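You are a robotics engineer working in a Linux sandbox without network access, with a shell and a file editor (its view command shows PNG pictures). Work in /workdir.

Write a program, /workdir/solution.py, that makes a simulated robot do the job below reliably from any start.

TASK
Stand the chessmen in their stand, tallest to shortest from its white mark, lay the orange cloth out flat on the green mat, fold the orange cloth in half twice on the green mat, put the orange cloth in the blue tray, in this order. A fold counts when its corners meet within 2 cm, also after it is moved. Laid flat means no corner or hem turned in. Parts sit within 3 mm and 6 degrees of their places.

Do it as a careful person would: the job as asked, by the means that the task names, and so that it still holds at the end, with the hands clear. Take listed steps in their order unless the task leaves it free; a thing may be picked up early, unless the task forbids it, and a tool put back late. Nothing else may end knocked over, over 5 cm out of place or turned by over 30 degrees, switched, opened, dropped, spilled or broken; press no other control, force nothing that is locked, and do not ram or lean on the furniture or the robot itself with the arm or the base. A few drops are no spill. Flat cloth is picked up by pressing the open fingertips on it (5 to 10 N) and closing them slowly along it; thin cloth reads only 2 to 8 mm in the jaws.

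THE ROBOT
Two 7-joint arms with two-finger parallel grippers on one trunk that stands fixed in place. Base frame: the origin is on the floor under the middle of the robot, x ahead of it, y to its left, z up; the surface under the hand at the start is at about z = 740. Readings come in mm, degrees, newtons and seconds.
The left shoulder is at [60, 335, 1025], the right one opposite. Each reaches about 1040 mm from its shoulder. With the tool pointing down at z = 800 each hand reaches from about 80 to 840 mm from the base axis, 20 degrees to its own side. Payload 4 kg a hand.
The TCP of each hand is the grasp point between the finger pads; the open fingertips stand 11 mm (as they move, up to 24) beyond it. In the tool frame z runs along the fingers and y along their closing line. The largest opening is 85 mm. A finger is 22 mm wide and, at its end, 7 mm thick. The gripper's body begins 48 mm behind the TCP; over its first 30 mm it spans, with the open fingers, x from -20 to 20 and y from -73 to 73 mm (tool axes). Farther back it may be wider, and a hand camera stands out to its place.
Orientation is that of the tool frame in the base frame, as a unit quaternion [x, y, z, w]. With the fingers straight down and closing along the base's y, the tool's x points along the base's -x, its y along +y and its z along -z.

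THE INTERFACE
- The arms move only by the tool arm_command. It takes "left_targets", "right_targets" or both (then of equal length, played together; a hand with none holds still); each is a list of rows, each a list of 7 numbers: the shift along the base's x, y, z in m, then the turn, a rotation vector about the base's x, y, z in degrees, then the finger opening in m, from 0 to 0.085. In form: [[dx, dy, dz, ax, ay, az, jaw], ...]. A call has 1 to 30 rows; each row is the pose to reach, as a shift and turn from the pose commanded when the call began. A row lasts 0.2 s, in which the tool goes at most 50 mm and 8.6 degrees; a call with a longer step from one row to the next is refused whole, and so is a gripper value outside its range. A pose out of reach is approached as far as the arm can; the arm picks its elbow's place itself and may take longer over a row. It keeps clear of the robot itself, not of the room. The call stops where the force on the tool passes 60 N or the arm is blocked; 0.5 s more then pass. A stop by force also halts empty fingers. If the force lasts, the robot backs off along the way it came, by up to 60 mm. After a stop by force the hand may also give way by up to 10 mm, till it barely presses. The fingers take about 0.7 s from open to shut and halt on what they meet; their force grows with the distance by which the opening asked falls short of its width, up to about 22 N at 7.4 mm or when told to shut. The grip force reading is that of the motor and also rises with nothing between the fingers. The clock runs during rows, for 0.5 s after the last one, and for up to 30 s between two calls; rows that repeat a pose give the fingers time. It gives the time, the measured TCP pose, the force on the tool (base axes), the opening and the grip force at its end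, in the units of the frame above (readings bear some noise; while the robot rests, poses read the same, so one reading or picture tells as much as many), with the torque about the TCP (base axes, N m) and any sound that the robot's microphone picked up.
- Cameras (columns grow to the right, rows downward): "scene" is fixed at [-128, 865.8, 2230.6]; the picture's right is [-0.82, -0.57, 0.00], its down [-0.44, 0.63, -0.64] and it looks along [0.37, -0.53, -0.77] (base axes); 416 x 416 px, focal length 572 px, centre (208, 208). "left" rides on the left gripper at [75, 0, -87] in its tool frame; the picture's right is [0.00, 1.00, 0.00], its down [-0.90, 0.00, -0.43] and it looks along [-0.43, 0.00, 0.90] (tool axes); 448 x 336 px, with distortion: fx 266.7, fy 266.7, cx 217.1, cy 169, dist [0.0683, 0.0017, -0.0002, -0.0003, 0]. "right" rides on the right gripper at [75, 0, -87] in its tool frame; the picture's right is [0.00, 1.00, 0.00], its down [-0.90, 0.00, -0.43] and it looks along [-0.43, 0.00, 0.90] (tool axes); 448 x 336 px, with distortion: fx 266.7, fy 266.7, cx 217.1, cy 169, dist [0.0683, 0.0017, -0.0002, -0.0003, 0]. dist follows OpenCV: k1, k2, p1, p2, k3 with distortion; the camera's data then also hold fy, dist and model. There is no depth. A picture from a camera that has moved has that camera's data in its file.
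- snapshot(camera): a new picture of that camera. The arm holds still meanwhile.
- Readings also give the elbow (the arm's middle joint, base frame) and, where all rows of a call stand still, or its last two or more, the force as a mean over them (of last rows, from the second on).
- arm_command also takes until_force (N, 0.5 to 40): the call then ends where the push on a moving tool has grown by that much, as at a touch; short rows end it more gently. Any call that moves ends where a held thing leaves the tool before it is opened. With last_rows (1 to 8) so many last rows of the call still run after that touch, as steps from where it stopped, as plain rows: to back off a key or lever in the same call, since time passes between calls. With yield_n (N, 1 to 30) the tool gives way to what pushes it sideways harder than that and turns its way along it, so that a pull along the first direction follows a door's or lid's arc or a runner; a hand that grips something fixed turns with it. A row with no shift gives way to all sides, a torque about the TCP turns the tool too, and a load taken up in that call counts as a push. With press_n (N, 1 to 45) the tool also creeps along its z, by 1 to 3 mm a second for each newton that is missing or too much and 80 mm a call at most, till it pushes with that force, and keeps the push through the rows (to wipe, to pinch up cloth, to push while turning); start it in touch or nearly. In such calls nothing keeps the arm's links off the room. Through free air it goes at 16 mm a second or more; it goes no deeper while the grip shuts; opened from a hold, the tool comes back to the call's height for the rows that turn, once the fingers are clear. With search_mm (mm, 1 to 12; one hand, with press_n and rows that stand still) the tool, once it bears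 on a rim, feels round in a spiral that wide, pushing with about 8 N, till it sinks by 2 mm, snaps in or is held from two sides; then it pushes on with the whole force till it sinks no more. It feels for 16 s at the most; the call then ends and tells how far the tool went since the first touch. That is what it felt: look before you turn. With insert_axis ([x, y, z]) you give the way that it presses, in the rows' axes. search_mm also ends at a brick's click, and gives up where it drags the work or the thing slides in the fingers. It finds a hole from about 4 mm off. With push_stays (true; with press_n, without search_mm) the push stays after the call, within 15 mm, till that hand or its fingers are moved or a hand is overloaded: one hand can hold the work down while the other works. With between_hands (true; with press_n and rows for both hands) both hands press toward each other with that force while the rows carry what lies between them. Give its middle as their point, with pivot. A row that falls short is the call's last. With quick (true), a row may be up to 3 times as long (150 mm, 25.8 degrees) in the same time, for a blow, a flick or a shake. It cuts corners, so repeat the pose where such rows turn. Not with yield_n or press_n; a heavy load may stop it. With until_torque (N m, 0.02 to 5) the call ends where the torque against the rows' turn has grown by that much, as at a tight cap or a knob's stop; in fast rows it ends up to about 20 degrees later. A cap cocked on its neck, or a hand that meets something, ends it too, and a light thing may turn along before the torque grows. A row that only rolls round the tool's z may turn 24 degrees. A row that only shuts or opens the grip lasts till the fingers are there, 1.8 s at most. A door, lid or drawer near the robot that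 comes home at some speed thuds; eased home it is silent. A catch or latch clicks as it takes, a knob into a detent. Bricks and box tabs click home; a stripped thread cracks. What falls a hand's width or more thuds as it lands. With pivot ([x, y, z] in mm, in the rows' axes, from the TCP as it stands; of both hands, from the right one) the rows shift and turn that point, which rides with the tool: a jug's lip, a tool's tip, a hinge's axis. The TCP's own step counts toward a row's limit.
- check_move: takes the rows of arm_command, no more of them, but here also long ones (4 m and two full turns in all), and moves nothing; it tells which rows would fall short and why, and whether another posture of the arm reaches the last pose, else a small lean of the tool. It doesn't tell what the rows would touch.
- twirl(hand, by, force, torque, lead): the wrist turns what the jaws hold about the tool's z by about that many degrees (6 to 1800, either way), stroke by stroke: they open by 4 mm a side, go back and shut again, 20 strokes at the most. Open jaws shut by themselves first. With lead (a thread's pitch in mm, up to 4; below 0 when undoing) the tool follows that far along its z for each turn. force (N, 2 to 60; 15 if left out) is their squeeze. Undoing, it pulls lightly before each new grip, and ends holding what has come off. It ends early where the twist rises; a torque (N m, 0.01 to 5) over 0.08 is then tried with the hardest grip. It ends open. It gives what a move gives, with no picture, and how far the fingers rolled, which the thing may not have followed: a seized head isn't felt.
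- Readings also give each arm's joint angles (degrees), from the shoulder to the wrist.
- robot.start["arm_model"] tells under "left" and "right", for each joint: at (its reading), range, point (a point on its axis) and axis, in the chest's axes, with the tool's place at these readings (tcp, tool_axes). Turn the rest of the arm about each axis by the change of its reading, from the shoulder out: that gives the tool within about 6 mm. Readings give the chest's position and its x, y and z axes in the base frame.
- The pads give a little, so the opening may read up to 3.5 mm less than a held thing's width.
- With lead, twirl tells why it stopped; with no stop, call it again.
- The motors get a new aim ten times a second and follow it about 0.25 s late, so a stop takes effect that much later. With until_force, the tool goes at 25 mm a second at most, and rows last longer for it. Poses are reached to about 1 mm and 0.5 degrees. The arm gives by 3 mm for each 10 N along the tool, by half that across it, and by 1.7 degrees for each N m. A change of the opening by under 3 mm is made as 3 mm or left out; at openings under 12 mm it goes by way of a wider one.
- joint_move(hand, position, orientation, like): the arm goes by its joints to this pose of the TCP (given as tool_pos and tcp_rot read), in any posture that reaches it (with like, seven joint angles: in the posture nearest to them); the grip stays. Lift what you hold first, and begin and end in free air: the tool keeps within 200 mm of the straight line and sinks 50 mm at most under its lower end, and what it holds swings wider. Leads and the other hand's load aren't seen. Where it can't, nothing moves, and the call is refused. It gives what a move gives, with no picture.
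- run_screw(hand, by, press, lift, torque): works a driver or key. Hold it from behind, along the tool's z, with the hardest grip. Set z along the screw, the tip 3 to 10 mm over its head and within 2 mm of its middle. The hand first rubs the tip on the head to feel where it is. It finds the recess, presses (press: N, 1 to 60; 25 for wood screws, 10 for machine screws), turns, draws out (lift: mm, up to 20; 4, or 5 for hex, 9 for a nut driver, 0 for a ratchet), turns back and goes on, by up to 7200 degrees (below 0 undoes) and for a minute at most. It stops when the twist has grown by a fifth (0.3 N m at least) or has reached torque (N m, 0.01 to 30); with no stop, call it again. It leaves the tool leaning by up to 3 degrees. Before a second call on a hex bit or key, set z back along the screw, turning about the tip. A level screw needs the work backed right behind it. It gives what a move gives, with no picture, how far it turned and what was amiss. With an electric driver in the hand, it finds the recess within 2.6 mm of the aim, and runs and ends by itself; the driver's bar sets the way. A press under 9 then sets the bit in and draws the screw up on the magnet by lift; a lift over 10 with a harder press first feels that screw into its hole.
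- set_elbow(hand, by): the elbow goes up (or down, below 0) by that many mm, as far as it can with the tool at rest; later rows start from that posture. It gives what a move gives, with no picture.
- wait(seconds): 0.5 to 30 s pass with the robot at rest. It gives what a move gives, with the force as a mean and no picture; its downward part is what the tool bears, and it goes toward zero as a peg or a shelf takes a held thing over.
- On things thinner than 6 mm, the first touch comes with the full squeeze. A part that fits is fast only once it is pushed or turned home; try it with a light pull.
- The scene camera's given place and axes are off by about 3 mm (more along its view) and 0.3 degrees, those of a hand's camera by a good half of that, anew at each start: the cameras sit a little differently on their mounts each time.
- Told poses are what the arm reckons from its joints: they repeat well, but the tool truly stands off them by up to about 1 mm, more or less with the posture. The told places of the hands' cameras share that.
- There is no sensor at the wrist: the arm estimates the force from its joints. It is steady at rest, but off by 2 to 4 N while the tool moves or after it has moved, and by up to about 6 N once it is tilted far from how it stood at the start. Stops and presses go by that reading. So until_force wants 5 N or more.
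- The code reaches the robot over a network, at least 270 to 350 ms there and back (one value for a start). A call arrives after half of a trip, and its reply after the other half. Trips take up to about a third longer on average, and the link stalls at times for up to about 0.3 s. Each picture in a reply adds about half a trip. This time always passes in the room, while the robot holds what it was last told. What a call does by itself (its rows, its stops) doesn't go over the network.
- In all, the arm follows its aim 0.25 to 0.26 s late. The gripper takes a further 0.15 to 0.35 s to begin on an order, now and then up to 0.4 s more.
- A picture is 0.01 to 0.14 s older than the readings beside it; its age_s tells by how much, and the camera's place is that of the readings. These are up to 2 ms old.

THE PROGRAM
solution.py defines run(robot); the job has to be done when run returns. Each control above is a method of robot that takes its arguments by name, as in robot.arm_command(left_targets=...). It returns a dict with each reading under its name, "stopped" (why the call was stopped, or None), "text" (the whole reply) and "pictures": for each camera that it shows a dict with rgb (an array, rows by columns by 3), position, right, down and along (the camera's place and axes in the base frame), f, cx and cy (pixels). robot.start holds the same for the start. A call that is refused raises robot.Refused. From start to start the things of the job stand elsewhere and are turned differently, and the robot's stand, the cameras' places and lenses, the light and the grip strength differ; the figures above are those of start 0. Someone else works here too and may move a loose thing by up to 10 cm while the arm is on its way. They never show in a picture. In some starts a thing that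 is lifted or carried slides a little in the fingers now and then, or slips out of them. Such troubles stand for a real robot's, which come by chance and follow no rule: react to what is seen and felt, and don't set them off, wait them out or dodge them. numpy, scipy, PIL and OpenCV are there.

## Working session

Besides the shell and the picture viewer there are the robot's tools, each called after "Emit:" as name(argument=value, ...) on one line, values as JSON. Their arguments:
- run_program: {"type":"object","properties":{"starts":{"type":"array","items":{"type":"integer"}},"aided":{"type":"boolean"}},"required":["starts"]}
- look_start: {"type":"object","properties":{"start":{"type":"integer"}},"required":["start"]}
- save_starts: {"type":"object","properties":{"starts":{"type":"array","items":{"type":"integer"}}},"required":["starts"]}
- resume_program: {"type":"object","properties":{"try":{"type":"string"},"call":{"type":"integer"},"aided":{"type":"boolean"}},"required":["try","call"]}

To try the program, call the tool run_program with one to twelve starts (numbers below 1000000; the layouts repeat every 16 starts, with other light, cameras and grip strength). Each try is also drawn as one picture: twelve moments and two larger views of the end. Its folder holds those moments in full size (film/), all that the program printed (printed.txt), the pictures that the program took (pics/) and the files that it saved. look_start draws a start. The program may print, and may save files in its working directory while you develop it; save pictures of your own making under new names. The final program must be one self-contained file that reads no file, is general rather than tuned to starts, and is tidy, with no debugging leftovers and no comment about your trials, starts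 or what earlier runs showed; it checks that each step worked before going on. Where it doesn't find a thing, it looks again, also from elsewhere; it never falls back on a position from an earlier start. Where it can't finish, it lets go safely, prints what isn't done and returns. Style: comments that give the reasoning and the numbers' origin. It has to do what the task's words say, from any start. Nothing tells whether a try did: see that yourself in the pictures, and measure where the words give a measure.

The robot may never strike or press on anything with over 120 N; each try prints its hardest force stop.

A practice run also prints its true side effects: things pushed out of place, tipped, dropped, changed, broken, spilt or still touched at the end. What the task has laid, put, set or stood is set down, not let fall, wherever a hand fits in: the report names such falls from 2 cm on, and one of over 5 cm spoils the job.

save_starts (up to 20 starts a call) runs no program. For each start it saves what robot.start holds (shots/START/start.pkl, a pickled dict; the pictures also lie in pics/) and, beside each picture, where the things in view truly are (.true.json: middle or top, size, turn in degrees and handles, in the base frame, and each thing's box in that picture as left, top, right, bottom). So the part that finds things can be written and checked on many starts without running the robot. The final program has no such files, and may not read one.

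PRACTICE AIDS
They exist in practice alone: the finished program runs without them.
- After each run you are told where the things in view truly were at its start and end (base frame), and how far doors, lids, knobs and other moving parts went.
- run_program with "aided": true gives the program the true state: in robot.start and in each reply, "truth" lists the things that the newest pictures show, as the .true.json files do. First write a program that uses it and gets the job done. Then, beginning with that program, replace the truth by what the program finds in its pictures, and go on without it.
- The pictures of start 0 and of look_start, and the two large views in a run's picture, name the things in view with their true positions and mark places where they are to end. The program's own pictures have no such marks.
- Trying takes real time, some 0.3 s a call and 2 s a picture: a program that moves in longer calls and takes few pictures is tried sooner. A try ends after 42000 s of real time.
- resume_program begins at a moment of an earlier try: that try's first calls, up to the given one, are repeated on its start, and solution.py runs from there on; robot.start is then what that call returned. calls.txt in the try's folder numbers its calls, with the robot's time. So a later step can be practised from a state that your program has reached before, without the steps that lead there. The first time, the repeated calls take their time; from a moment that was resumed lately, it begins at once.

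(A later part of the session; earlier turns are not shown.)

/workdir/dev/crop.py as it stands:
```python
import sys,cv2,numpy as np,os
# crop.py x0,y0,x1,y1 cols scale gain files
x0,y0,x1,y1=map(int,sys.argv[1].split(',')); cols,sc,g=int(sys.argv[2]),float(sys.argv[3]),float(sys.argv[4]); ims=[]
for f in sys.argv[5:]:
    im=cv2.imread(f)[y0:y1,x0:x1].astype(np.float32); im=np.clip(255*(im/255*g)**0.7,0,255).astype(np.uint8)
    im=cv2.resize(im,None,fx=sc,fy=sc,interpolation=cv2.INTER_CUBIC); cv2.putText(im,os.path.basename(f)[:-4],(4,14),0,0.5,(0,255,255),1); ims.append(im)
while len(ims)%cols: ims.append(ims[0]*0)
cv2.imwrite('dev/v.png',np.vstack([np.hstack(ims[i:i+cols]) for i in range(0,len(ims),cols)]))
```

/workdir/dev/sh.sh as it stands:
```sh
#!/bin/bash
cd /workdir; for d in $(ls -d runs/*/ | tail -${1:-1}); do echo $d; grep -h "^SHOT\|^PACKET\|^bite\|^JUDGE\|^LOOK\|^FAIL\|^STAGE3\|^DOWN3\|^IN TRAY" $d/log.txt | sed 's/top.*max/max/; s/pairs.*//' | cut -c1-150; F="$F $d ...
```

Emit:
resume_program(try="runs/130_start165", call=316, aided=true)

```text
start 165: the program ran to its end; ended at 708 s after 25 calls; force stops 0; side effects: polishing cloth is still touched; picture: runs/134_start165/film.png
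truly, at the start (base frame, mm): walnut display stand middle [575.0, 412.0, 750.0], turned 126.0 degrees; brass king middle [404.0, 340.0, 780.0], turned -64.0 degrees; brass queen middle [375.0, 219.0, 775.0], turned -119.0 degrees; brass bishop middle [447.0, 363.0, 770.0], turned 130.0 degrees; brass rook middle [355.0, 346.0, 765.0], turned -19.0 degrees; brass pawn middle [415.0, 408.0, 761.0], turned -140.0 degrees; brass pawn middle [352.0, 430.0, 761.0], turned 103.0 degrees; orange cloth middle [680.0, -332.0, 759.0], its own corners [[620.0, -261.0, 742.0], [585.0, -353.0, 752.0], [784.0, -364.0, 741.0], [721.0, -239.0, 741.0]], 33% lying open; green mat top [512.0, 20.0, 744.0], turned 90.0 degrees; blue tray top [443.0, -307.0, 744.0], turned 103.0 degrees; chessmen leaflet middle [786.0, 320.0, 873.0], turned -90.0 degrees; blue tray middle [443.0, -307.0, 752.0], turned -77.0 degrees
truly, at the end (base frame, mm): walnut display stand middle [574.0, 413.0, 750.0], turned 126.0 degrees; brass king middle [635.0, 328.0, 792.0], turned 26.0 degrees; brass queen middle [611.0, 362.0, 787.0], turned -76.0 degrees; brass bishop middle [587.0, 396.0, 782.0], turned 178.0 degrees; brass rook middle [562.0, 430.0, 777.0], turned 29.0 degrees; brass pawn middle [513.0, 499.0, 773.0], turned -92.0 degrees; brass pawn middle [537.0, 464.0, 773.0], turned 150.0 degrees; orange cloth middle [443.0, -15.0, 749.0], its own corners [[371.0, 54.0, 747.0], [380.0, 59.0, 748.0], [378.0, 56.0, 749.0], [374.0, 53.0, 745.0]], 26% lying open; green mat top [512.0, 20.0, 744.0], turned 90.0 degrees; blue tray middle [443.0, -307.0, 752.0], turned -77.0 degrees
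```

```bash
cd /workdir; bash dev/sh.sh
```

```text
runs/134_start165/
PACKET c681 21.60 85.20 [[[371 54 747] [380 58 748] [378 55 749] [374 53 745]] max 9.85 
bite [441.9 -96.3] 745.52
SHOT 1 p0 [443.1 -81.1 745.8] -1.60 37.90 [[[371 54 747] [380 58 748] [378 55 749] [374 53 745]] max 9.85 
SHOT 2 p1 [443.7 -74.1 747.4] -0.90 37.90 [[[371 54 747] [380 58 748] [378 55 749] [374 53 745]] max 9.85 
SHOT 3 p2 [442.3 -74.9 749.5] 0.50 37.90 [[[371 54 747] [380 58 748] [378 55 749] [374 53 745]] max 9.85 
SHOT 4 p3 [443.1 -68.2 750.9] 2.00 37.90 [[[371 54 747] [380 59 748] [378 55 749] [374 53 745]] max 10.30 
SHOT 5 shut [443.2 -67.2 764.6] 1.60 0.00 [[[371 54 747] [380 59 748] [378 56 749] [374 53 745]] max 10.30 
FAILED miss
```

View /workdir/dev/v.png

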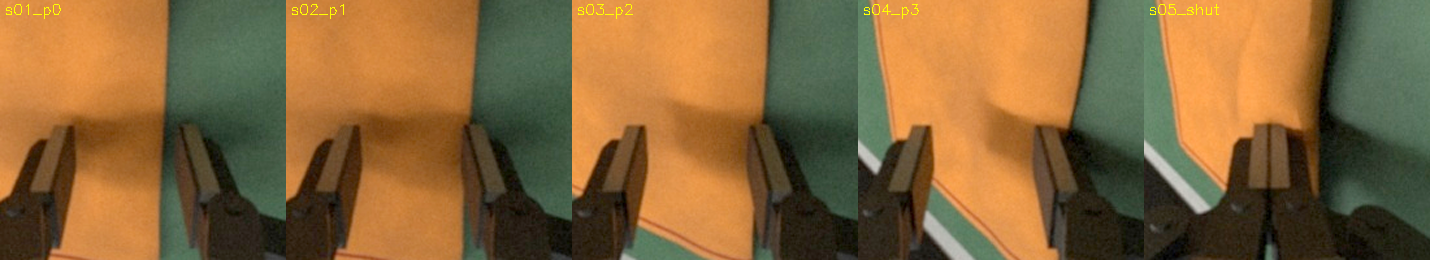

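```bash
cd /workdir && ls dev/parts && wc -l dev/parts/*.py && cat dev/parts/85_fold.py
```

```text
10_motion.py
20_camera.py
25_room.py
30_chess_sight.py
40_station.py
50_chess.py
60_cloth_sight.py
70_cloth_moves.py
80_spread.py
85_fold.py
90_run.py
base0.py
dbg.py
dbg2.py
e.py
e1.py
e10.py
e11.py
e11lib.py
e11r.py
e12r.py
e13r.py
e14lib.py
e14r.py
e15.py
e16.py
e17.py
e18.py
e2.py
e3.py
e4.py
e5.py
e6.py
e6a.py
e7.py
e8.py
e9.py
e9lib.py
e9r.py
e9x.py
e9y.py
e_single.py
exp1.py
r2.py
r3.py
r4.py
r5.py
r6.py
run.py
   226 dev/parts/10_motion.py
   180 dev/parts/20_camera.py
    75 dev/parts/25_room.py
   282 dev/parts/30_chess_sight.py
    85 dev/parts/40_station.py
   338 dev/parts/50_chess.py
   241 dev/parts/60_cloth_sight.py
   247 dev/parts/70_cloth_moves.py
   201 dev/parts/80_spread.py
   271 dev/parts/85_fold.py
    53 dev/parts/90_run.py
   166 dev/parts/base0.py
    16 dev/parts/dbg.py
    72 dev/parts/dbg2.py
    30 dev/parts/e.py
    21 dev/parts/e1.py
    13 dev/parts/e10.py
   183 dev/parts/e11.py
   139 dev/parts/e11lib.py
     6 dev/parts/e11r.py
    53 dev/parts/e12r.py
    64 dev/parts/e13r.py
    38 dev/parts/e14lib.py
     6 dev/parts/e14r.py
    43 dev/parts/e15.py
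    20 dev/parts/e16.py
    15 dev/parts/e17.py
    28 dev/parts/e18.py
    14 dev/parts/e2.py
    28 dev/parts/e3.py
    20 dev/parts/e4.py
     5 dev/parts/e5.py
     4 dev/parts/e6.py
    32 dev/parts/e6a.py
    16 dev/parts/e7.py
    14 dev/parts/e8.py
   196 dev/parts/e9.py
   131 dev/parts/e9lib.py
    65 dev/parts/e9r.py
    51 dev/parts/e9x.py
    63 dev/parts/e9y.py
    36 dev/parts/e_single.py
     8 dev/parts/exp1.py
     6 dev/parts/r2.py
    13 dev/parts/r3.py
     6 dev/parts/r4.py
    11 dev/parts/r5.py
    24 dev/parts/r6.py
     6 dev/parts/run.py
  3861 total


# ---- Steps 3 and 4: the folds, and the way into the tray

class Folding:
    """For each fold, both hands lift the cloth by its middle line, so that the halves hang alike, and lay it down
    with that crease ahead. The first crease ends far from the robot, the second on the right."""
    HALF = CLOTH_SIDE / 2
    # The way down: how far before its end, the fingertips' height, and the wrists' forward lean. 132 mm hang below
    # the fingers. The hems brush the mat first, which turns both halves back; the lean lays the crease flat.
    DESCENT = ((210.0, 137.0), (165.0, 119.0), (105.0, 92.0), (61.0, 53.0), (30.0, 26.0), (0.0, 12.0))
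    GAP = 16.0                              # between corners in a picture: the task's 20 mm, less what that may miss
    JAW = 46.0
    HOLD = 22.0                             # from a hem to the pinch: a finger's width
    AWAY = 22.0                             # 140 mm apart, the hands' bodies clear each other if one leans away so far

    def __init__(self, work):
        self.work, self.at = work, work.at

    def look_at(self, frame, yaw=0.0):
        self.at.go_home("left")
        cloth = self.work.scan("right", frame.middle - (105.0, 170.0), frame.middle + (95.0, 170.0), yaw)
        if cloth.cut_off:
            raise LookAgain("the cloth isn't where it was laid")
        return Folded(cloth, frame.turn)

    def check(self, frame, grounds=(green,), folds=2):
        """The cloth about that place, if it lies on one of those colours, folded so often, and its corners meet.
        A hem that curls up hides its stripe from one side, so a second look comes from the other."""
        size, corners = ((self.HALF, CLOTH_SIDE), (1, -1)) if folds == 1 else (self.HALF, (1,))
        for yaw in (0.0, -180.0):
            folded = self.look_at(frame, yaw)
            gaps = [folded.gap(-1, side) for side in corners]
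            LOG("JUDGE", gaps, folded.size, folded.frame.turn, TC(self.at))
            if any(map(folded.lies_on, grounds)) and folded.is_plain(size) and max(gaps) <= self.GAP:
                return folded
        raise LookAgain("the cloth doesn't lie neatly folded")

    def plan(self, hand, xy, camera_way, jaw):
        """As plan_touch, for hands whose leans are set so that they clear each other. They turn only if they must."""
        turns = {turn: 1.2 * abs(turn) for turn in (0, 4, -4, 8, -8)}
        pose, cost = self.work.plan_touch(hand, xy, camera_way, jaw, turns, self.at.home(OTHER[hand]))
        LOG("plan", hand, xy, cost)
        if cost > 15.0:
            raise LookAgain("there is no room for the hand")
        return pose

    def drape(self, poses, ends, way, leans):
        """Lifts the pinched middle line and lays it, going that way, till the fingertips are at those ends."""
        work = self.work
        held = {hand: self.at.pose(hand) for hand in HANDS}
        work.carry({hand: [in_reach(hand, pose.with_tips(pose.tips[:2], MAT_TOP + height)) for height in (70.0, 150.0)]
                    for hand, pose in held.items()}, step=25.0, rest=1)
        TT(work, "UP", "left")  # DEBUG
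        ways = {hand: [in_reach(hand, pose.but(lean=pose.lean + way * lean, jaw=0.0)
                                .with_tips(ends[hand] - way * back, MAT_TOP + height))
                       for (back, height), lean in zip(self.DESCENT, leans)] for hand, pose in poses.items()}
        work.carry({hand: way[:1] for hand, way in ways.items()}, step=20.0, rest=3)
        work.carry({hand: way[1:] for hand, way in ways.items()}, step=20.0, rest=1)
        TT(work, "DOWN", "left")  # DEBUG
        # The fingers open just enough, and draw back along themselves.
        self.at.shift({hand: [(*self.at.pose(hand).axes[:, 2] * -back, 22.0) for back in (0, 0, 0, 10, 25, 40, 70)]
                       for hand in HANDS})
        TT(work, "LET GO", "left")  # DEBUG

    def part_hands(self):
        """Up and apart, with the hands' lean kept."""
        poses = {hand: self.at.pose(hand) for hand in HANDS}
        self.work.go({hand: [in_reach(hand, pose.but(by=(0.0, 110.0 * (hand == "left"), 120.0)))]
                      for hand, pose in poses.items()})

    def once(self, flat):
        work, mat = self.work, self.at.mat
        edges = dict(zip(HANDS, (flat.tips[:2].mean(axis=0), flat.tips[2:].mean(axis=0))))
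        line, span = unit(edges["left"] - edges["right"]), norm(edges["left"] - edges["right"]) - 2 * self.HOLD
        poses = {hand: self.plan(hand, edges[hand] - SIDE[hand] * line * self.HOLD, SIDE[hand] * line, work.PINCH_JAW)
                 for hand in HANDS}
        work.hover(poses)
        work.pinch(poses)
        # On the mat's near half, the second fold is in both hands' reach and clear of the leaflet.
        frame = Frame(mat.out((-45.0, -7.0)), mat.turn)
        turned = {hand: pose.but(yaw=pose.yaw + mat.turn + 90.0 - heading(line), lean=(0.0, 0.0))
                  for hand, pose in poses.items()}
        self.drape(turned, {hand: frame.out((65.0, SIDE[hand] * span / 2)) for hand in HANDS}, toward(mat.turn),
                   (0.0, 5.0, 20.0, 35.0, 45.0, 45.0))
        return self.check(frame, folds=1)

    def gather(self, hand, lift):
        """Shuts the pressed fingers as in a pinch, and lifts them so far; gives the opening."""
        jaws = [*np.arange(14.0, self.at.jaw[hand] - 4.0, 12.0)[::-1], 0.0, 0.0, 0.0]
        self.at.shift({hand: [(0, 0, 0, jaw) for jaw in jaws]}, press_n=7.0)
        STATE(self.work, "pinch", hand)
        self.at.shift({hand: [(0, 0, z, 0.0) for z in (3.0, 3.0, lift / 2, lift, lift)]})
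        return self.at.width(hand)

    def heels(self, way):
        """The middle between the left pads' rear edges (a pad is 22 mm wide), facing that way."""
        return Frame(self.at.pose("left").tips[:2] - way * 11.0, heading(way))

    def edge_ahead(self, way):
        """How far before those heels the cloth begins, seen just inside the fingers. In the hand's shadow only the
        ratio of red to green tells cloth from mat."""
        picture, ahead = self.at.look("left"), np.arange(-14.0, 45.0, 0.25)
        places = np.stack(np.meshgrid(ahead, (-16.0, -13.0, 13.0, 16.0), MAT_TOP + 0.5), axis=-1)[:, :, 0]
        r, g, _ = np.moveaxis(picture.soft, -1, 0)
        ratio, = picture.sample(self.heels(way).out(places), (r + 5.0) / (g + 5.0))
        LOG("GAPS", (ratio < 1.3).cumprod(axis=1).sum(axis=1) * 0.25 - 14, self.heels(way).middle, self.at.pose("left").tips[2])
        return ahead[0] + 0.25 * np.median((ratio < 1.3).cumprod(axis=1).sum(axis=1))

    def take_lower_hem(self, hem, way):
        """A pinch takes the top layer only, and the lower one would fall open. So the pads slide up to the hem on
        their heels: their raised toes pass over the lower layer and push the top one back. Then they pinch the lower
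        one, which bears the top one like a saddle. Tells whether they hold it."""
        work, at = self.work, self.at
        lean = 8.5                          # raises the toes by 3.3 mm: more than one layer, less than two
        upright = self.plan("left", hem, -way, self.JAW)
        pose = upright.but(lean=-way * lean).with_tips(hem - way * 16.0, MAT_TOP)
        work.hover({"left": pose})
        work.press({"left": pose}, 6.0)
        floor, gap = at.pose("left").tips[2], self.edge_ahead(way)
        for _ in range(3):
            # A layer of 2.4 mm meets the sloping pads 16 mm before their heels; they go 3 mm farther.
            count = max(int((gap - 13.0) / 2.0), 1)
            parts = np.minimum(np.arange(1, count + 3) / count, 1.0)
            at.shift({"left": [(*way * (gap - 13.0) * part, 0.0, self.JAW) for part in parts]}, press_n=5.0)
            gap = self.edge_ahead(way)
            if gap < 16.5:
                break
        else:
            return False
        # Upright about the toes, which must not lift: the top layer would spring back under them.
        middle = self.heels(way).out((11.0, 0.0))
        rocking = [upright.but(lean=-way * lean * part).with_tips(middle + way * on, floor + rise)
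                   for part, on, rise in [(0.6, 0.7, 0.8), (0.25, 1.4, 1.4)] + [(0.0, 2.0, 1.6)] * 3]
        at.play({"left": [at.pose("left"), *rocking]})
        at.shift({"left": [(0, 0, 0, self.JAW)] * 3}, press_n=7.0)
        self.edge_ahead(way)  # DEBUG
        width = self.gather("left", 6.0)
        TT(work, "PINCHED H", "left")  # DEBUG
        return width > 1.6

    def take_crease(self, pose, way):
        """Pinches both layers at the first crease: doubled, they read 3 to 5 mm, and the top one alone 2 mm."""
        self.work.hover({"right": pose})
        self.work.press({"right": pose}, 7.0)
        width = self.gather("right", 20.0)
        TT(self.work, "PINCHED C", "right")  # DEBUG
        if width < 1.4:
            raise LookAgain("the first crease wasn't taken")

    def take_both_hems(self, way):
        """With both layers standing as one ruck, the left hand lets go of the lower one and takes them both:
        else the top one would slide off its saddle. The ruck is 25 mm high, so the fingers step over it."""
        now = self.at.pose("left")
        astride = now.but(lean=-way * 25.0).with_tips(now.tips[:2] + way * 13.0, MAT_TOP + 5.0)
        self.at.shift({"left": [(0, 0, 0, 30.0)] * 3 + [(*way * -8.0, 4.0, 50.0)] * 2})
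        off = (*way * -12.0, 35.0)
        self.work.go({"left": [now.but(jaw=70.0, by=off), astride.but(jaw=70.0, by=off), astride.but(jaw=70.0)]},
                     step=15.0, rest=1)
        TT(self.work, "ASTRIDE", "left")  # DEBUG
        self.at.shift({"left": [(0, 0, 0, jaw) for jaw in (50.0, 32.0, 14.0, 0.0, 0.0, 0.0)]})
        TT(self.work, "PINCHED B", "left")  # DEBUG

    def twice(self, half):
        work, mat = self.work, self.at.mat
        way = toward(half.frame.turn)
        hem, crease = (half.edge((half.corner(x, 1).tip + half.corner(x, -1).tip) / 2, -x * way, self.JAW / 2 + 9.0)
                       for x in (-1, 1))
        self.at.go_home("right")
        # The left half ends on top and goes round the other, for which the hold is 3 mm off the middle.
        if not self.take_lower_hem(hem + across(way) * 3.0, way):
            raise LookAgain("the lower layer's hem wasn't taken")
        left = self.at.pose("left")
        left = left.but(lean=-way * self.AWAY).with_tips(left.tips[:2], MAT_TOP + 6.0)
        work.carry({"left": [left]})
        # Wide jaws gather a ruck high enough to draw the lower layer up with the top one.
        right = self.plan("right", crease - way * 3.0, way, 68.0)
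        self.take_crease(right, way)
        self.take_both_hems(way)
        # Both hands reach best about 60 mm right of the robot's middle; the packet has to end on the mat.
        now = mat.within(crease)[1]
        move = mat.out((-30.0, np.clip(now - crease[1] - 60.0, -100.0, -10.0) - now)) - mat.middle
        ends = {hand: self.at.pose(hand).tips[:2] + move for hand in HANDS}
        # Tipped forward, the hands have more room between them, and need less of their sideways lean.
        poses = {"left": left.but(lean=-way * 8.0), "right": right.but(lean=way * 9.0)}
        self.drape(poses, ends, -across(way), (45.0,) * 6)
        self.part_hands()
        return self.check(Frame(half.frame.out((0.0, 55.0)) + move, half.frame.turn))

    def find_tray(self):
        for turn in range(3):
            near = [(*self.work.tray.middle + (-40.0, 0.0), 0.0)] if self.work.tray and not turn else None
            tray = find_flat(self.at.survey("right", turn, near), blue, TRAY_RIM - 5.0, TRAY_SIZE)
            if tray is not None:
                self.work.tray = tray
                return tray
        raise GiveUp("the blue tray isn't in view")

    def bite(self, packet):
        """Takes the second crease by its middle, with the right hand's lower finger as a ramp. Steep, that finger's
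        edge is low enough to get under the rounded crease; flatter, it slides on under it."""
        work, at, way, jaw = self.work, self.at, toward(packet.frame.turn), 38.0
        inward = across(way)
        edge = packet.edge(packet.frame.middle, inward, 11.0)
        upright = self.plan("right", edge, way, jaw)

        def ramp_at(depth, lean, floor):
            """The hand with the edge of its lower finger, which is 7 mm thick, so far under the crease."""
            out, up = toward(lean)
            return upright.but(lean=-inward * lean).with_tips(edge + inward * (jaw / 2 * out + depth), floor + 7.0 * up)

        start, obstacles = ramp_at(-10.0, 30.0, MAT_TOP), work.obstacles(at.home("left"))
        # At 55 degrees the gripper's body is just clear of the mat, but it may need more over the tray's rim.
        flattest = max((lean for lean in (45.0, 50.0, 55.0) if clearance(ramp_at(8.0, lean, MAT_TOP), obstacles) > 0),
                       default=40.0)
        work.hover({"right": start})
        work.press({"right": start}, 5.0)
        floor = MAT_TOP + at.pose("right").tips[2] - start.tips[2]
        LOG("bite", edge, floor, flattest)
        work.go({"right": [ramp_at(-10.0, 30.0, floor), ramp_at(4.0, 30.0, floor)]}, step=4.0, rest=1)
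        work.go({"right": [ramp_at(depth, flattest, floor + 0.5) for depth in (8.0, 20.0)]}, step=8.0, rest=1)
        at.shift({"right": [(0, 0, 0, jaw) for jaw in (26.0, 14.0, 0.0, 0.0, 0.0)]})
        TT(work, "PINCHED3", "right")  # DEBUG
        if at.width("right") < 1.5:
            raise LookAgain("the fingers didn't get under the folded cloth")

    def tow(self, packet, tray):
        """Draws the packet over the tray's rim with its crease raised. Its open side trails on the ground, which
        keeps the layers together."""
        work, held = self.work, self.at.pose("right")

        def towing(frame, short, height, lean):
            """The hand with the packet so far short of that frame, and its crease so high."""
            pose = held.but(yaw=held.yaw + frame.turn - packet.turn, lean=-across(toward(frame.turn)) * lean)
            return in_reach("right", pose.with_tips(frame.out(packet.within(held.tips) + (0, short)), MAT_TOP + height))

        work.carry({"right": [towing(packet, 3.0, 40.0, 50.0), towing(packet, 8.0, 65.0, 40.0),
                              towing(tray, 210.0, 65.0, 40.0)]}, step=15.0)
        TT(work, "STAGE3", "right")  # DEBUG
        # The bite has pushed the packet back by about 15 mm, so the hand goes that much farther.
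        work.carry({"right": [towing(tray, 100.0, 70.0, 35.0), towing(tray, 48.0, 68.0, 30.0),
                              towing(tray, 14.0, 42.0, 25.0), towing(tray, -16.0, 14.0, 25.0)]}, step=12.0, rest=1)
        TT(work, "DOWN3", "right")  # DEBUG
        LOG("leans", self.at.pose("right").lean)
        self.let_crease_go(-across(toward(tray.turn)))
        TT(work, "LET GO3", "right")  # DEBUG

    def let_crease_go(self, outward):
        """The crease drops off the lower finger as that rises and draws back."""
        steps = [(0, 0)] * 3 + [(3, 8), (8, 20), (12, 40), (12, 70)]
        self.at.shift({"right": [(*outward * on, z, 24.0) for on, z in steps]})

    def pack(self, packet):
        """A packet that is missed, or slips out on the way, is taken again where it lies, if it is still neat."""
        for turn in range(5):
            place = tray = self.find_tray()
            LOG("tray", tray.middle, tray.turn)
            try:
                self.bite(packet)
                self.tow(packet.frame, tray)
            except LookAgain as why:
                report(why)
                self.let_crease_go(-across(toward(packet.frame.turn)))
                self.at.go_home("right")
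                place = Folded(self.work.find_cloth(turn), packet.frame.turn).frame
            packet = self.check(place, (blue, lambda rgb: 1.0 - blue(rgb)))         # anywhere but on the rim
            inside = tray.within(packet.cloth.points)  # DEBUG
            LOG("IN TRAY", inside.min(axis=0), inside.max(axis=0), packet.frame.turn - tray.turn)
            if packet.lies_on(blue):
                return
        raise LookAgain("the folded cloth doesn't get into the tray")
```

```bash
cd /workdir && cat dev/parts/10_motion.py dev/parts/25_room.py dev/parts/40_station.py
```

```text
"""Stands the chessmen in their stand, lays the cloth out on the mat, folds it twice and puts it in the tray.

Everything is found in the hand cameras' pictures, and each step ends with a look at what it did.
Lengths are in mm, angles in degrees and forces in newtons. The sizes of the things were measured on them.
"""
import math

import cv2
import numpy as np
from scipy import ndimage, optimize
from scipy.spatial.transform import Rotation

HANDS = ("left", "right")
SIDE = {"left": 1, "right": -1}             # sign of y on a hand's own side
OTHER = {"left": "right", "right": "left"}

# ---- The robot, from its description
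SHOULDER = {"left": np.array([60.0, 335.0, 1025.0]), "right": np.array([60.0, -335.0, 1025.0])}
UPPER_ARM, FOREARM, WRIST_TO_TCP = 420.0, 315.0, 310.0      # lengths in the arm model
NEAREST, REACH = 258.0, 726.0               # shoulder to wrist, a little short of the elbow's two ends
CAMERA_AT = np.array([75.0, 0.0, -87.0])    # a hand's camera in its tool frame
CAMERA_AXES = np.array([[0.0, 1.0, 0.0], [-0.903, 0.0, -0.43], [-0.43, 0.0, 0.903]]).T    # its right, down, along
DOWN = np.diag([-1.0, 1.0, -1.0])           # fingers down, camera toward the robot: yaw 0
OPEN = 85.0
TABLE = 740.0
WORK_AREA = ((200.0, -640.0), (960.0, 620.0))               # what the hands reach of the table


class GiveUp(Exception):
    """A step can't be finished; the text says what isn't done."""


def unit(v):
    v = np.asarray(v, float)
    return v / max(np.linalg.norm(v), 1e-9)


def norm(v):
    return float(np.linalg.norm(v))


def heading(v):
    return math.degrees(math.atan2(v[1], v[0]))


def toward(degrees):
    return np.array([math.cos(math.radians(degrees)), math.sin(math.radians(degrees))])


def across(v):
    """v turned a quarter to the left."""
    return np.array([-v[1], v[0]])


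def wrap(degrees, period=360.0):
    return (degrees + period / 2) % period - period / 2


def tip_length(jaw):
    """How far the fingertips stand beyond the TCP: they swing on an arc from 11 mm (open) to 24."""
    return 24.0 - 60.0 + math.sqrt(60.0 ** 2 - (jaw / 2 - 5.0) ** 2)


class Pose:
    """A hand's place, yaw (not wrapped), lean (the way the wrist leans, in degrees) and opening."""

    def __init__(self, p, yaw, lean=(0.0, 0.0), jaw=OPEN):
        self.p, self.yaw = np.array(p, float), float(yaw)
        self.lean, self.jaw = np.array(lean, float), float(jaw)

    def but(self, p=None, yaw=None, lean=None, jaw=None, by=(0.0, 0.0, 0.0)):
        return Pose((self.p if p is None else np.array(p, float)) + by, self.yaw if yaw is None else yaw,
                    self.lean if lean is None else lean, self.jaw if jaw is None else jaw)

    @property
    def axes(self):
        tip = Rotation.from_rotvec([-self.lean[1], self.lean[0], 0.0], degrees=True)
        return (tip * Rotation.from_euler("z", self.yaw, degrees=True)).as_matrix() @ DOWN

    @property
    def wrist(self):
        return self.p - self.axes[:, 2] * WRIST_TO_TCP

    @property
    def tips(self):
        """The point between the fingertips, at the height of their lowest edge (a finger is 22 mm wide)."""
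        axes = self.axes
        drop = 11.0 * abs(axes[2, 0]) + self.jaw / 2 * abs(axes[2, 1])
        return self.p + axes[:, 2] * tip_length(self.jaw) - [0.0, 0.0, drop]

    def with_tips(self, xy, z):
        return self.but(by=np.array([xy[0], xy[1], z]) - self.tips)


def yaw_range(hand, xy):
    """The last joint is at its end when the camera points back along the forearm: keep 12 degrees off that.
    The elbow stands outward, which turns the forearm inward by 10 degrees or more."""
    forearm = heading(np.asarray(xy[:2]) - SHOULDER[hand][:2]) - 10.0 * SIDE[hand]
    return (forearm + 12.0, forearm + 320.0) if hand == "left" else (forearm - 320.0, forearm - 12.0)


def yaws_closing_along(hand, xy, line):
    """The one or two yaws within the last joint's range at which the fingers close along that line."""
    low, high = yaw_range(hand, xy)
    first = low + (heading(line) - 90.0 - low) % 180.0
    return [yaw for yaw in (first, first + 180.0) if yaw <= high]


def forearm_way(hand, pose, elbow_up):
    """The way from the elbow to the wrist, with the elbow straight up (1) or well outward (0.5)."""
    arm = pose.wrist - SHOULDER[hand]
    cosine = (norm(arm) ** 2 + FOREARM ** 2 - UPPER_ARM ** 2) / (2 * norm(arm) * FOREARM)
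    rise = math.asin(arm[2] / norm(arm)) - elbow_up * math.acos(np.clip(cosine, -1.0, 1.0))
    return np.append(unit(arm[:2]) * math.cos(rise), math.sin(rise))


def strain(hand, pose):
    """Above 0 where a pose is out of reach (mm), or bends the wrist too far back (5 to the degree)."""
    length = norm(pose.wrist - SHOULDER[hand])
    bend = math.degrees(math.acos(np.clip(forearm_way(hand, pose, 0.5) @ pose.axes[:, 2], -1.0, 1.0)))
    return max(length - REACH, NEAREST - length, 5.0 * (bend - 110.0))


def arms_meet(poses):
    """Whether one wrist would stand under the other forearm; both are about 100 mm thick."""
    for hand, pose in poses.items():
        back, offset = -forearm_way(hand, pose, 1.0), poses[OTHER[hand]].wrist - pose.wrist
        if norm(offset - back * np.clip(offset @ back, 0.0, FOREARM)) < 110.0:
            return True
    return False


def in_reach(hand, pose, line=None, most=60):
    """The pose, leaned toward the shoulder (or away, if too near) as the reach needs; the fingertips keep their place.
    With a line, it leans only along that."""
    way = unit((SHOULDER[hand] - pose.p)[:2]) * (1.0 if norm(pose.wrist - SHOULDER[hand]) > NEAREST else -1.0)
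    if line is not None:
        way = line if line @ way > 0 else -line
    tips, tried = pose.tips, []
    for angle in range(0, most + 1):
        leaned = pose.but(lean=pose.lean + way * angle).with_tips(tips[:2], tips[2])
        if strain(hand, leaned) <= 0:
            return leaned
        tried.append(leaned)
    return min(tried, key=lambda leaned: strain(hand, leaned))


class Arms:
    """Moves the hands along waypoints and keeps the newest readings."""

    def __init__(self, robot):
        self.robot = robot
        self.read = dict(robot.start)
        self.jaw = {hand: OPEN if self.width(hand) > 80 else self.width(hand) for hand in HANDS}

    def note(self, reply):
        """Keeps a reply's readings, and gives why its move was stopped, or None."""
        self.read.update(reply)
        return reply["stopped"] or ("the arms would meet" if "meet the other arm" in reply["text"] else None)

    def width(self, hand):
        return self.read[hand + "_width"]

    def force(self, hand):
        return np.array(self.read[hand + "_wrist_force"])

    def pose(self, hand):
        axes = Rotation.from_quat(self.read[hand + "_tcp_rot"]).as_matrix()
        up = -axes[:, 2]
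        lean = unit(up[:2]) * math.degrees(math.acos(np.clip(up[2], -1.0, 1.0)))
        level = Pose((0, 0, 0), 0.0, lean).axes.T @ axes
        yaw = -heading(level[:2, 0])
        # The last joint reads 180 where the camera points back along the forearm: that unwraps the yaw.
        forearm = heading(np.array(self.read[hand + "_tool_pos"]) - self.read[hand + "_elbow"])
        rough = forearm + SIDE[hand] * (180.0 - self.read[hand + "_joint angles"][6])
        return Pose(self.read[hand + "_tool_pos"], rough + wrap(yaw - rough), lean, self.jaw[hand])

    def spaced(self, ways, step, turn):
        """{hand: [poses]} from where the hands are through those waypoints, at most step mm and turn degrees apart."""
        poses = {hand: [self.pose(hand)] for hand in ways}
        for goals in zip(*ways.values()):
            pairs = [(poses[hand][-1], goal) for hand, goal in zip(ways, goals)]
            count = max(math.ceil(max(norm(b.p - a.p) / step, 1e-6,
                                      math.hypot(b.yaw - a.yaw, norm(b.lean - a.lean)) / turn)) for a, b in pairs)
            for hand, (a, b) in zip(ways, pairs):
                poses[hand] += [Pose(a.p + (b.p - a.p) * f, a.yaw + (b.yaw - a.yaw) * f,
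                                     a.lean + (b.lean - a.lean) * f, b.jaw) for f in np.arange(1, count + 1) / count]
        return poses

    def follow(self, ways, step=45.0, rest=0, **options):
        """Plays {hand: [waypoints]} together, and rests for some rows. Gives why it was stopped, or None."""
        poses = self.spaced({hand: way + way[-1:] * rest for hand, way in ways.items()}, step, 7.5)
        # 22 rows turn by less than half a turn, so that a row's rotation vector is never ambiguous.
        for first in range(1, len(next(iter(poses.values()))), 22):
            # A hand that has fallen short in the call before gets extra rows.
            stopped = self.play(self.spaced({hand: way[first:first + 22] for hand, way in poses.items()}, 49.0, 8.0),
                                **options)
            if stopped:
                return stopped
        return None

    def play(self, ways, **options):
        """One call, a row to each pose after the first, which stands for the pose that is commanded now."""
        return self.command({hand: [[*pose.p - way[0].p,
                                     *Rotation.from_matrix(pose.axes @ way[0].axes.T).as_rotvec(degrees=True), pose.jaw]
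                                    for pose in way[1:]] for hand, way in ways.items()}, **options)

    def move(self, hand, *way, **options):
        return self.follow({hand: list(way)}, **options)

    def shift(self, steps, **options):
        """Plain rows {hand: [(dx, dy, dz, opening)]} in mm from the commanded pose, which keeps a push up."""
        return self.command({hand: [[x, y, z, 0.0, 0.0, 0.0, jaw] for x, y, z, jaw in way]
                             for hand, way in steps.items()}, **options)

    def command(self, rows, **options):
        """Sends {hand: rows in mm and degrees}. A refusal counts as a stop."""
        targets = {hand + "_targets": (np.array(way) / (1000, 1000, 1000, 1, 1, 1, 1000)).tolist()
                   for hand, way in rows.items()}
        try:
            reply = self.robot.arm_command(**targets, **options)
        except self.robot.Refused as error:
            LOG("REFUSED", error)
            return str(error)
        self.jaw.update({hand: way[-1][-1] for hand, way in rows.items()})
        return self.note(reply)


# ---- What else is on the table

MAT_SIZE, MAT_TOP = 356.0, TABLE + 4.0
LEAFLET_WIDTH, LEAFLET_HEIGHT, LEAFLET_SLOPE = 420.0, 265.0, 70.0


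def paper(rgb):
    r, g, b = np.moveaxis(rgb, -1, 0)
    return ramp((r - b) / (r + 12), 0.025, 0.055) * ramp(b, 100, 120)       # cream: warmer than the table


def find_flat(pictures, colour, z, size):
    """The frame of a square thing of that colour and size, its first axis within 45 degrees of x; or None."""
    grid = Grid(*WORK_AREA, 6.0)
    rough, match = find_rectangle(grid.mean(pictures, colour, z), grid, (size, size), np.arange(-45.0, 45.0, 3.0))
    if match < 0.45:
        return None
    ways = np.repeat([toward(angle) for angle in (0, 90, 180, 270)], 20, axis=0)
    edges = ways * size / 2 + ways[:, ::-1] * np.tile(np.linspace(-0.42, 0.42, 20), 4)[:, None] * size
    sides = np.array([np.column_stack([edges + ways * gap, np.full(len(edges), z)]) for gap in (-3.0, 3.0)])
    shares = [colour(picture.soft) for picture in pictures]

    def contrast(values):
        read = [p.sample(Frame(values[:2], values[2]).out(sides), share, p.free) for p, share in zip(pictures, shares)]
        return sum(((share[0] - share[1]) * free.min(axis=0)).sum() for share, free in read)

    found, _ = climb(contrast, (*rough.middle, rough.turn), (4.0, 4.0, 1.6))
    return Frame(found[:2], found[2])


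def largest(mask):
    labels, count = ndimage.label(mask)
    return labels == 1 + np.argmax(np.bincount(labels.ravel(), minlength=2)[1:])


def find_leaflet(pictures):
    """The middle of the leaflet's foot, with the first axis pointing away from the robot; or None.
    The foot is a line as long as the leaflet is wide, with paper behind it and none in front."""
    grid = Grid(*WORK_AREA, 4.0)
    sheet, best = grid.mean(pictures, paper, TABLE), (None, 0.15)
    offsets = np.moveaxis(np.mgrid[-56:57, -56:57], 0, -1) * grid.step
    for turn in range(-30, 31, 2):
        ahead, along = np.moveaxis(Frame((0, 0), turn).within(offsets), -1, 0)
        behind, before = [(np.abs(ahead - middle) <= half) & (np.abs(along) < LEAFLET_WIDTH / 2)
                          for middle, half in ((10, 5), (-22, 25))]
        match = cv2.filter2D(sheet, -1, np.float32(behind / behind.sum() - before / before.sum()),
                             borderType=cv2.BORDER_CONSTANT)
        cell = np.unravel_index(np.argmax(match), match.shape)
        if match[cell] > best[1]:
            best = (Frame(grid.place(cell), turn), match[cell])
    return best[0]


def leaflet_points(leaflet):
    if leaflet is None:
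        return np.zeros((0, 3))
    rise, along = np.meshgrid(np.arange(0.0, LEAFLET_HEIGHT + 1, 13.0), np.linspace(-0.52, 0.52, 30) * LEAFLET_WIDTH)
    return leaflet.out(np.stack([rise / math.tan(math.radians(LEAFLET_SLOPE)), along, TABLE + rise], -1).reshape(-1, 3))


def clearance(pose, points):
    """The least gap between the hand and those points; below 0 where it would meet them."""
    if not len(points):
        return math.inf
    x, y, z = ((points - pose.p) @ pose.axes).T
    back, half = tip_length(pose.jaw) - z, pose.jaw / 2
    # Half widths of the fingers, their links, the gripper's body and the wrist, going back from the fingertips.
    steps = (0.0, 25.0, 45.0, 60.0, 100.0, 130.0)
    gripper = np.array([np.abs(x) - np.interp(back, steps, (11, 11, 20, 20, 38, 50)),
                        np.abs(y) - np.interp(back, steps, (half + 8, half + 14, half + 32, half + 45, 73, 50)), -back])
    camera = np.array([np.abs(x - 60.0) - 40.0, np.abs(y) - 35.0, np.abs(z + 100.0) - 30.0])
    return min(float((np.linalg.norm(np.maximum(box, 0.0), axis=0) + np.minimum(box.max(axis=0), 0.0)).min())
               for box in (gripper, camera))


# ---- The robot at its table

class LookAgain(Exception):
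    """Things aren't as they were last seen."""


def report(why):
    print(f"Looking again: {why}.")
    LOG("LOOK AGAIN", why)


class Station(Arms):
    """The arms with their cameras, and what stays put around them: the mat and the leaflet."""
    POSTURE = [-30.0, 28.0, -55.0, 95.0, 25.0, 72.0, 115.0]        # elbow outward and up; both arms read alike
    VIEWS = {"left": ((370, 300, 15), (580, 300, 15), (520, 150, 90), (520, 380, 90)),         # x, y, yaw
             "right": ((620, -300, -10), (560, -40, 0), (370, -60, 0), (370, -280, -10))}

    def __init__(self, robot):
        super().__init__(robot)
        self.gains, self.mat, self.leaflet = {}, None, None

    def shoot(self, hand):
        return self.robot.snapshot(camera=hand)["pictures"][hand]

    def look(self, hand):
        return Picture(self.shoot(hand), self.width(hand), self.gains[hand])

    def survey(self, hand, turn=0, views=None):
        """Wide views from over the hand's side of the table; each further turn takes them from other places."""
        shift = toward(100.0 * turn) * min(turn, 2) * 25.0
        shots = []
        for x, y, yaw in views or self.VIEWS[hand]:
            xy = np.array([x, y]) + shift
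            pose = Pose((*xy, 1060.0), np.clip(yaw, *yaw_range(hand, xy)), jaw=self.jaw[hand])
            self.move(hand, in_reach(hand, pose))
            shots.append(self.shoot(hand))
        if hand not in self.gains:
            self.gains[hand] = white_balance(shots)
        return [Picture(shot, self.width(hand), self.gains[hand]) for shot in shots]

    def get_bearings(self):
        self.go_home(*HANDS)
        for turn in range(3):
            pictures = self.survey("right", turn)
            self.go_home("right")
            pictures += self.survey("left", turn)
            self.mat, self.leaflet = find_flat(pictures, green, MAT_TOP, MAT_SIZE), find_leaflet(pictures)
            LOG("mat", self.mat and (self.mat.middle, self.mat.turn), "leaflet", self.leaflet and (self.leaflet.middle, self.leaflet.turn))
            if self.mat is not None:
                return
        raise GiveUp("the green mat isn't in view")

    def past_mat(self, xy):
        """How far beyond the mat's edge that is; below 0 on the mat."""
        return np.abs(self.mat.within(xy)).max(axis=-1) - MAT_SIZE / 2

    def ground(self, xy):
        return np.where(self.past_mat(xy) < 0, MAT_TOP, TABLE)

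    def on_leaflet(self, xy):
        """Whether a place lies behind the leaflet's foot, where its printed chessmen would seem to be."""
        if self.leaflet is None:
            return False
        ahead, along = self.leaflet.within(xy)
        return ahead > -6.0 and abs(along) < LEAFLET_WIDTH / 2 + ahead

    def home(self, hand):
        return Pose((380.0, 420.0 * SIDE[hand], 1040.0), 50.0 * SIDE[hand], jaw=self.jaw[hand])

    def go_home(self, *hands):
        """Up and out of the way, in the posture that the yaw ranges count on."""
        for hand in hands:
            now, home = self.pose(hand), self.home(hand)
            if norm(now.p - home.p) < 5.0 and abs(now.yaw - home.yaw) < 5.0:
                continue
            if now.p[2] < 950:
                self.move(hand, in_reach(hand, now.but(p=(*now.p[:2], 960.0))))
            try:
                self.note(self.robot.joint_move(hand=hand, position=list(home.p), like=self.POSTURE,
                                                orientation=list(Rotation.from_matrix(home.axes).as_quat())))
            except self.robot.Refused:
                LOG("joint_move refused")
                self.move(hand, home)
```

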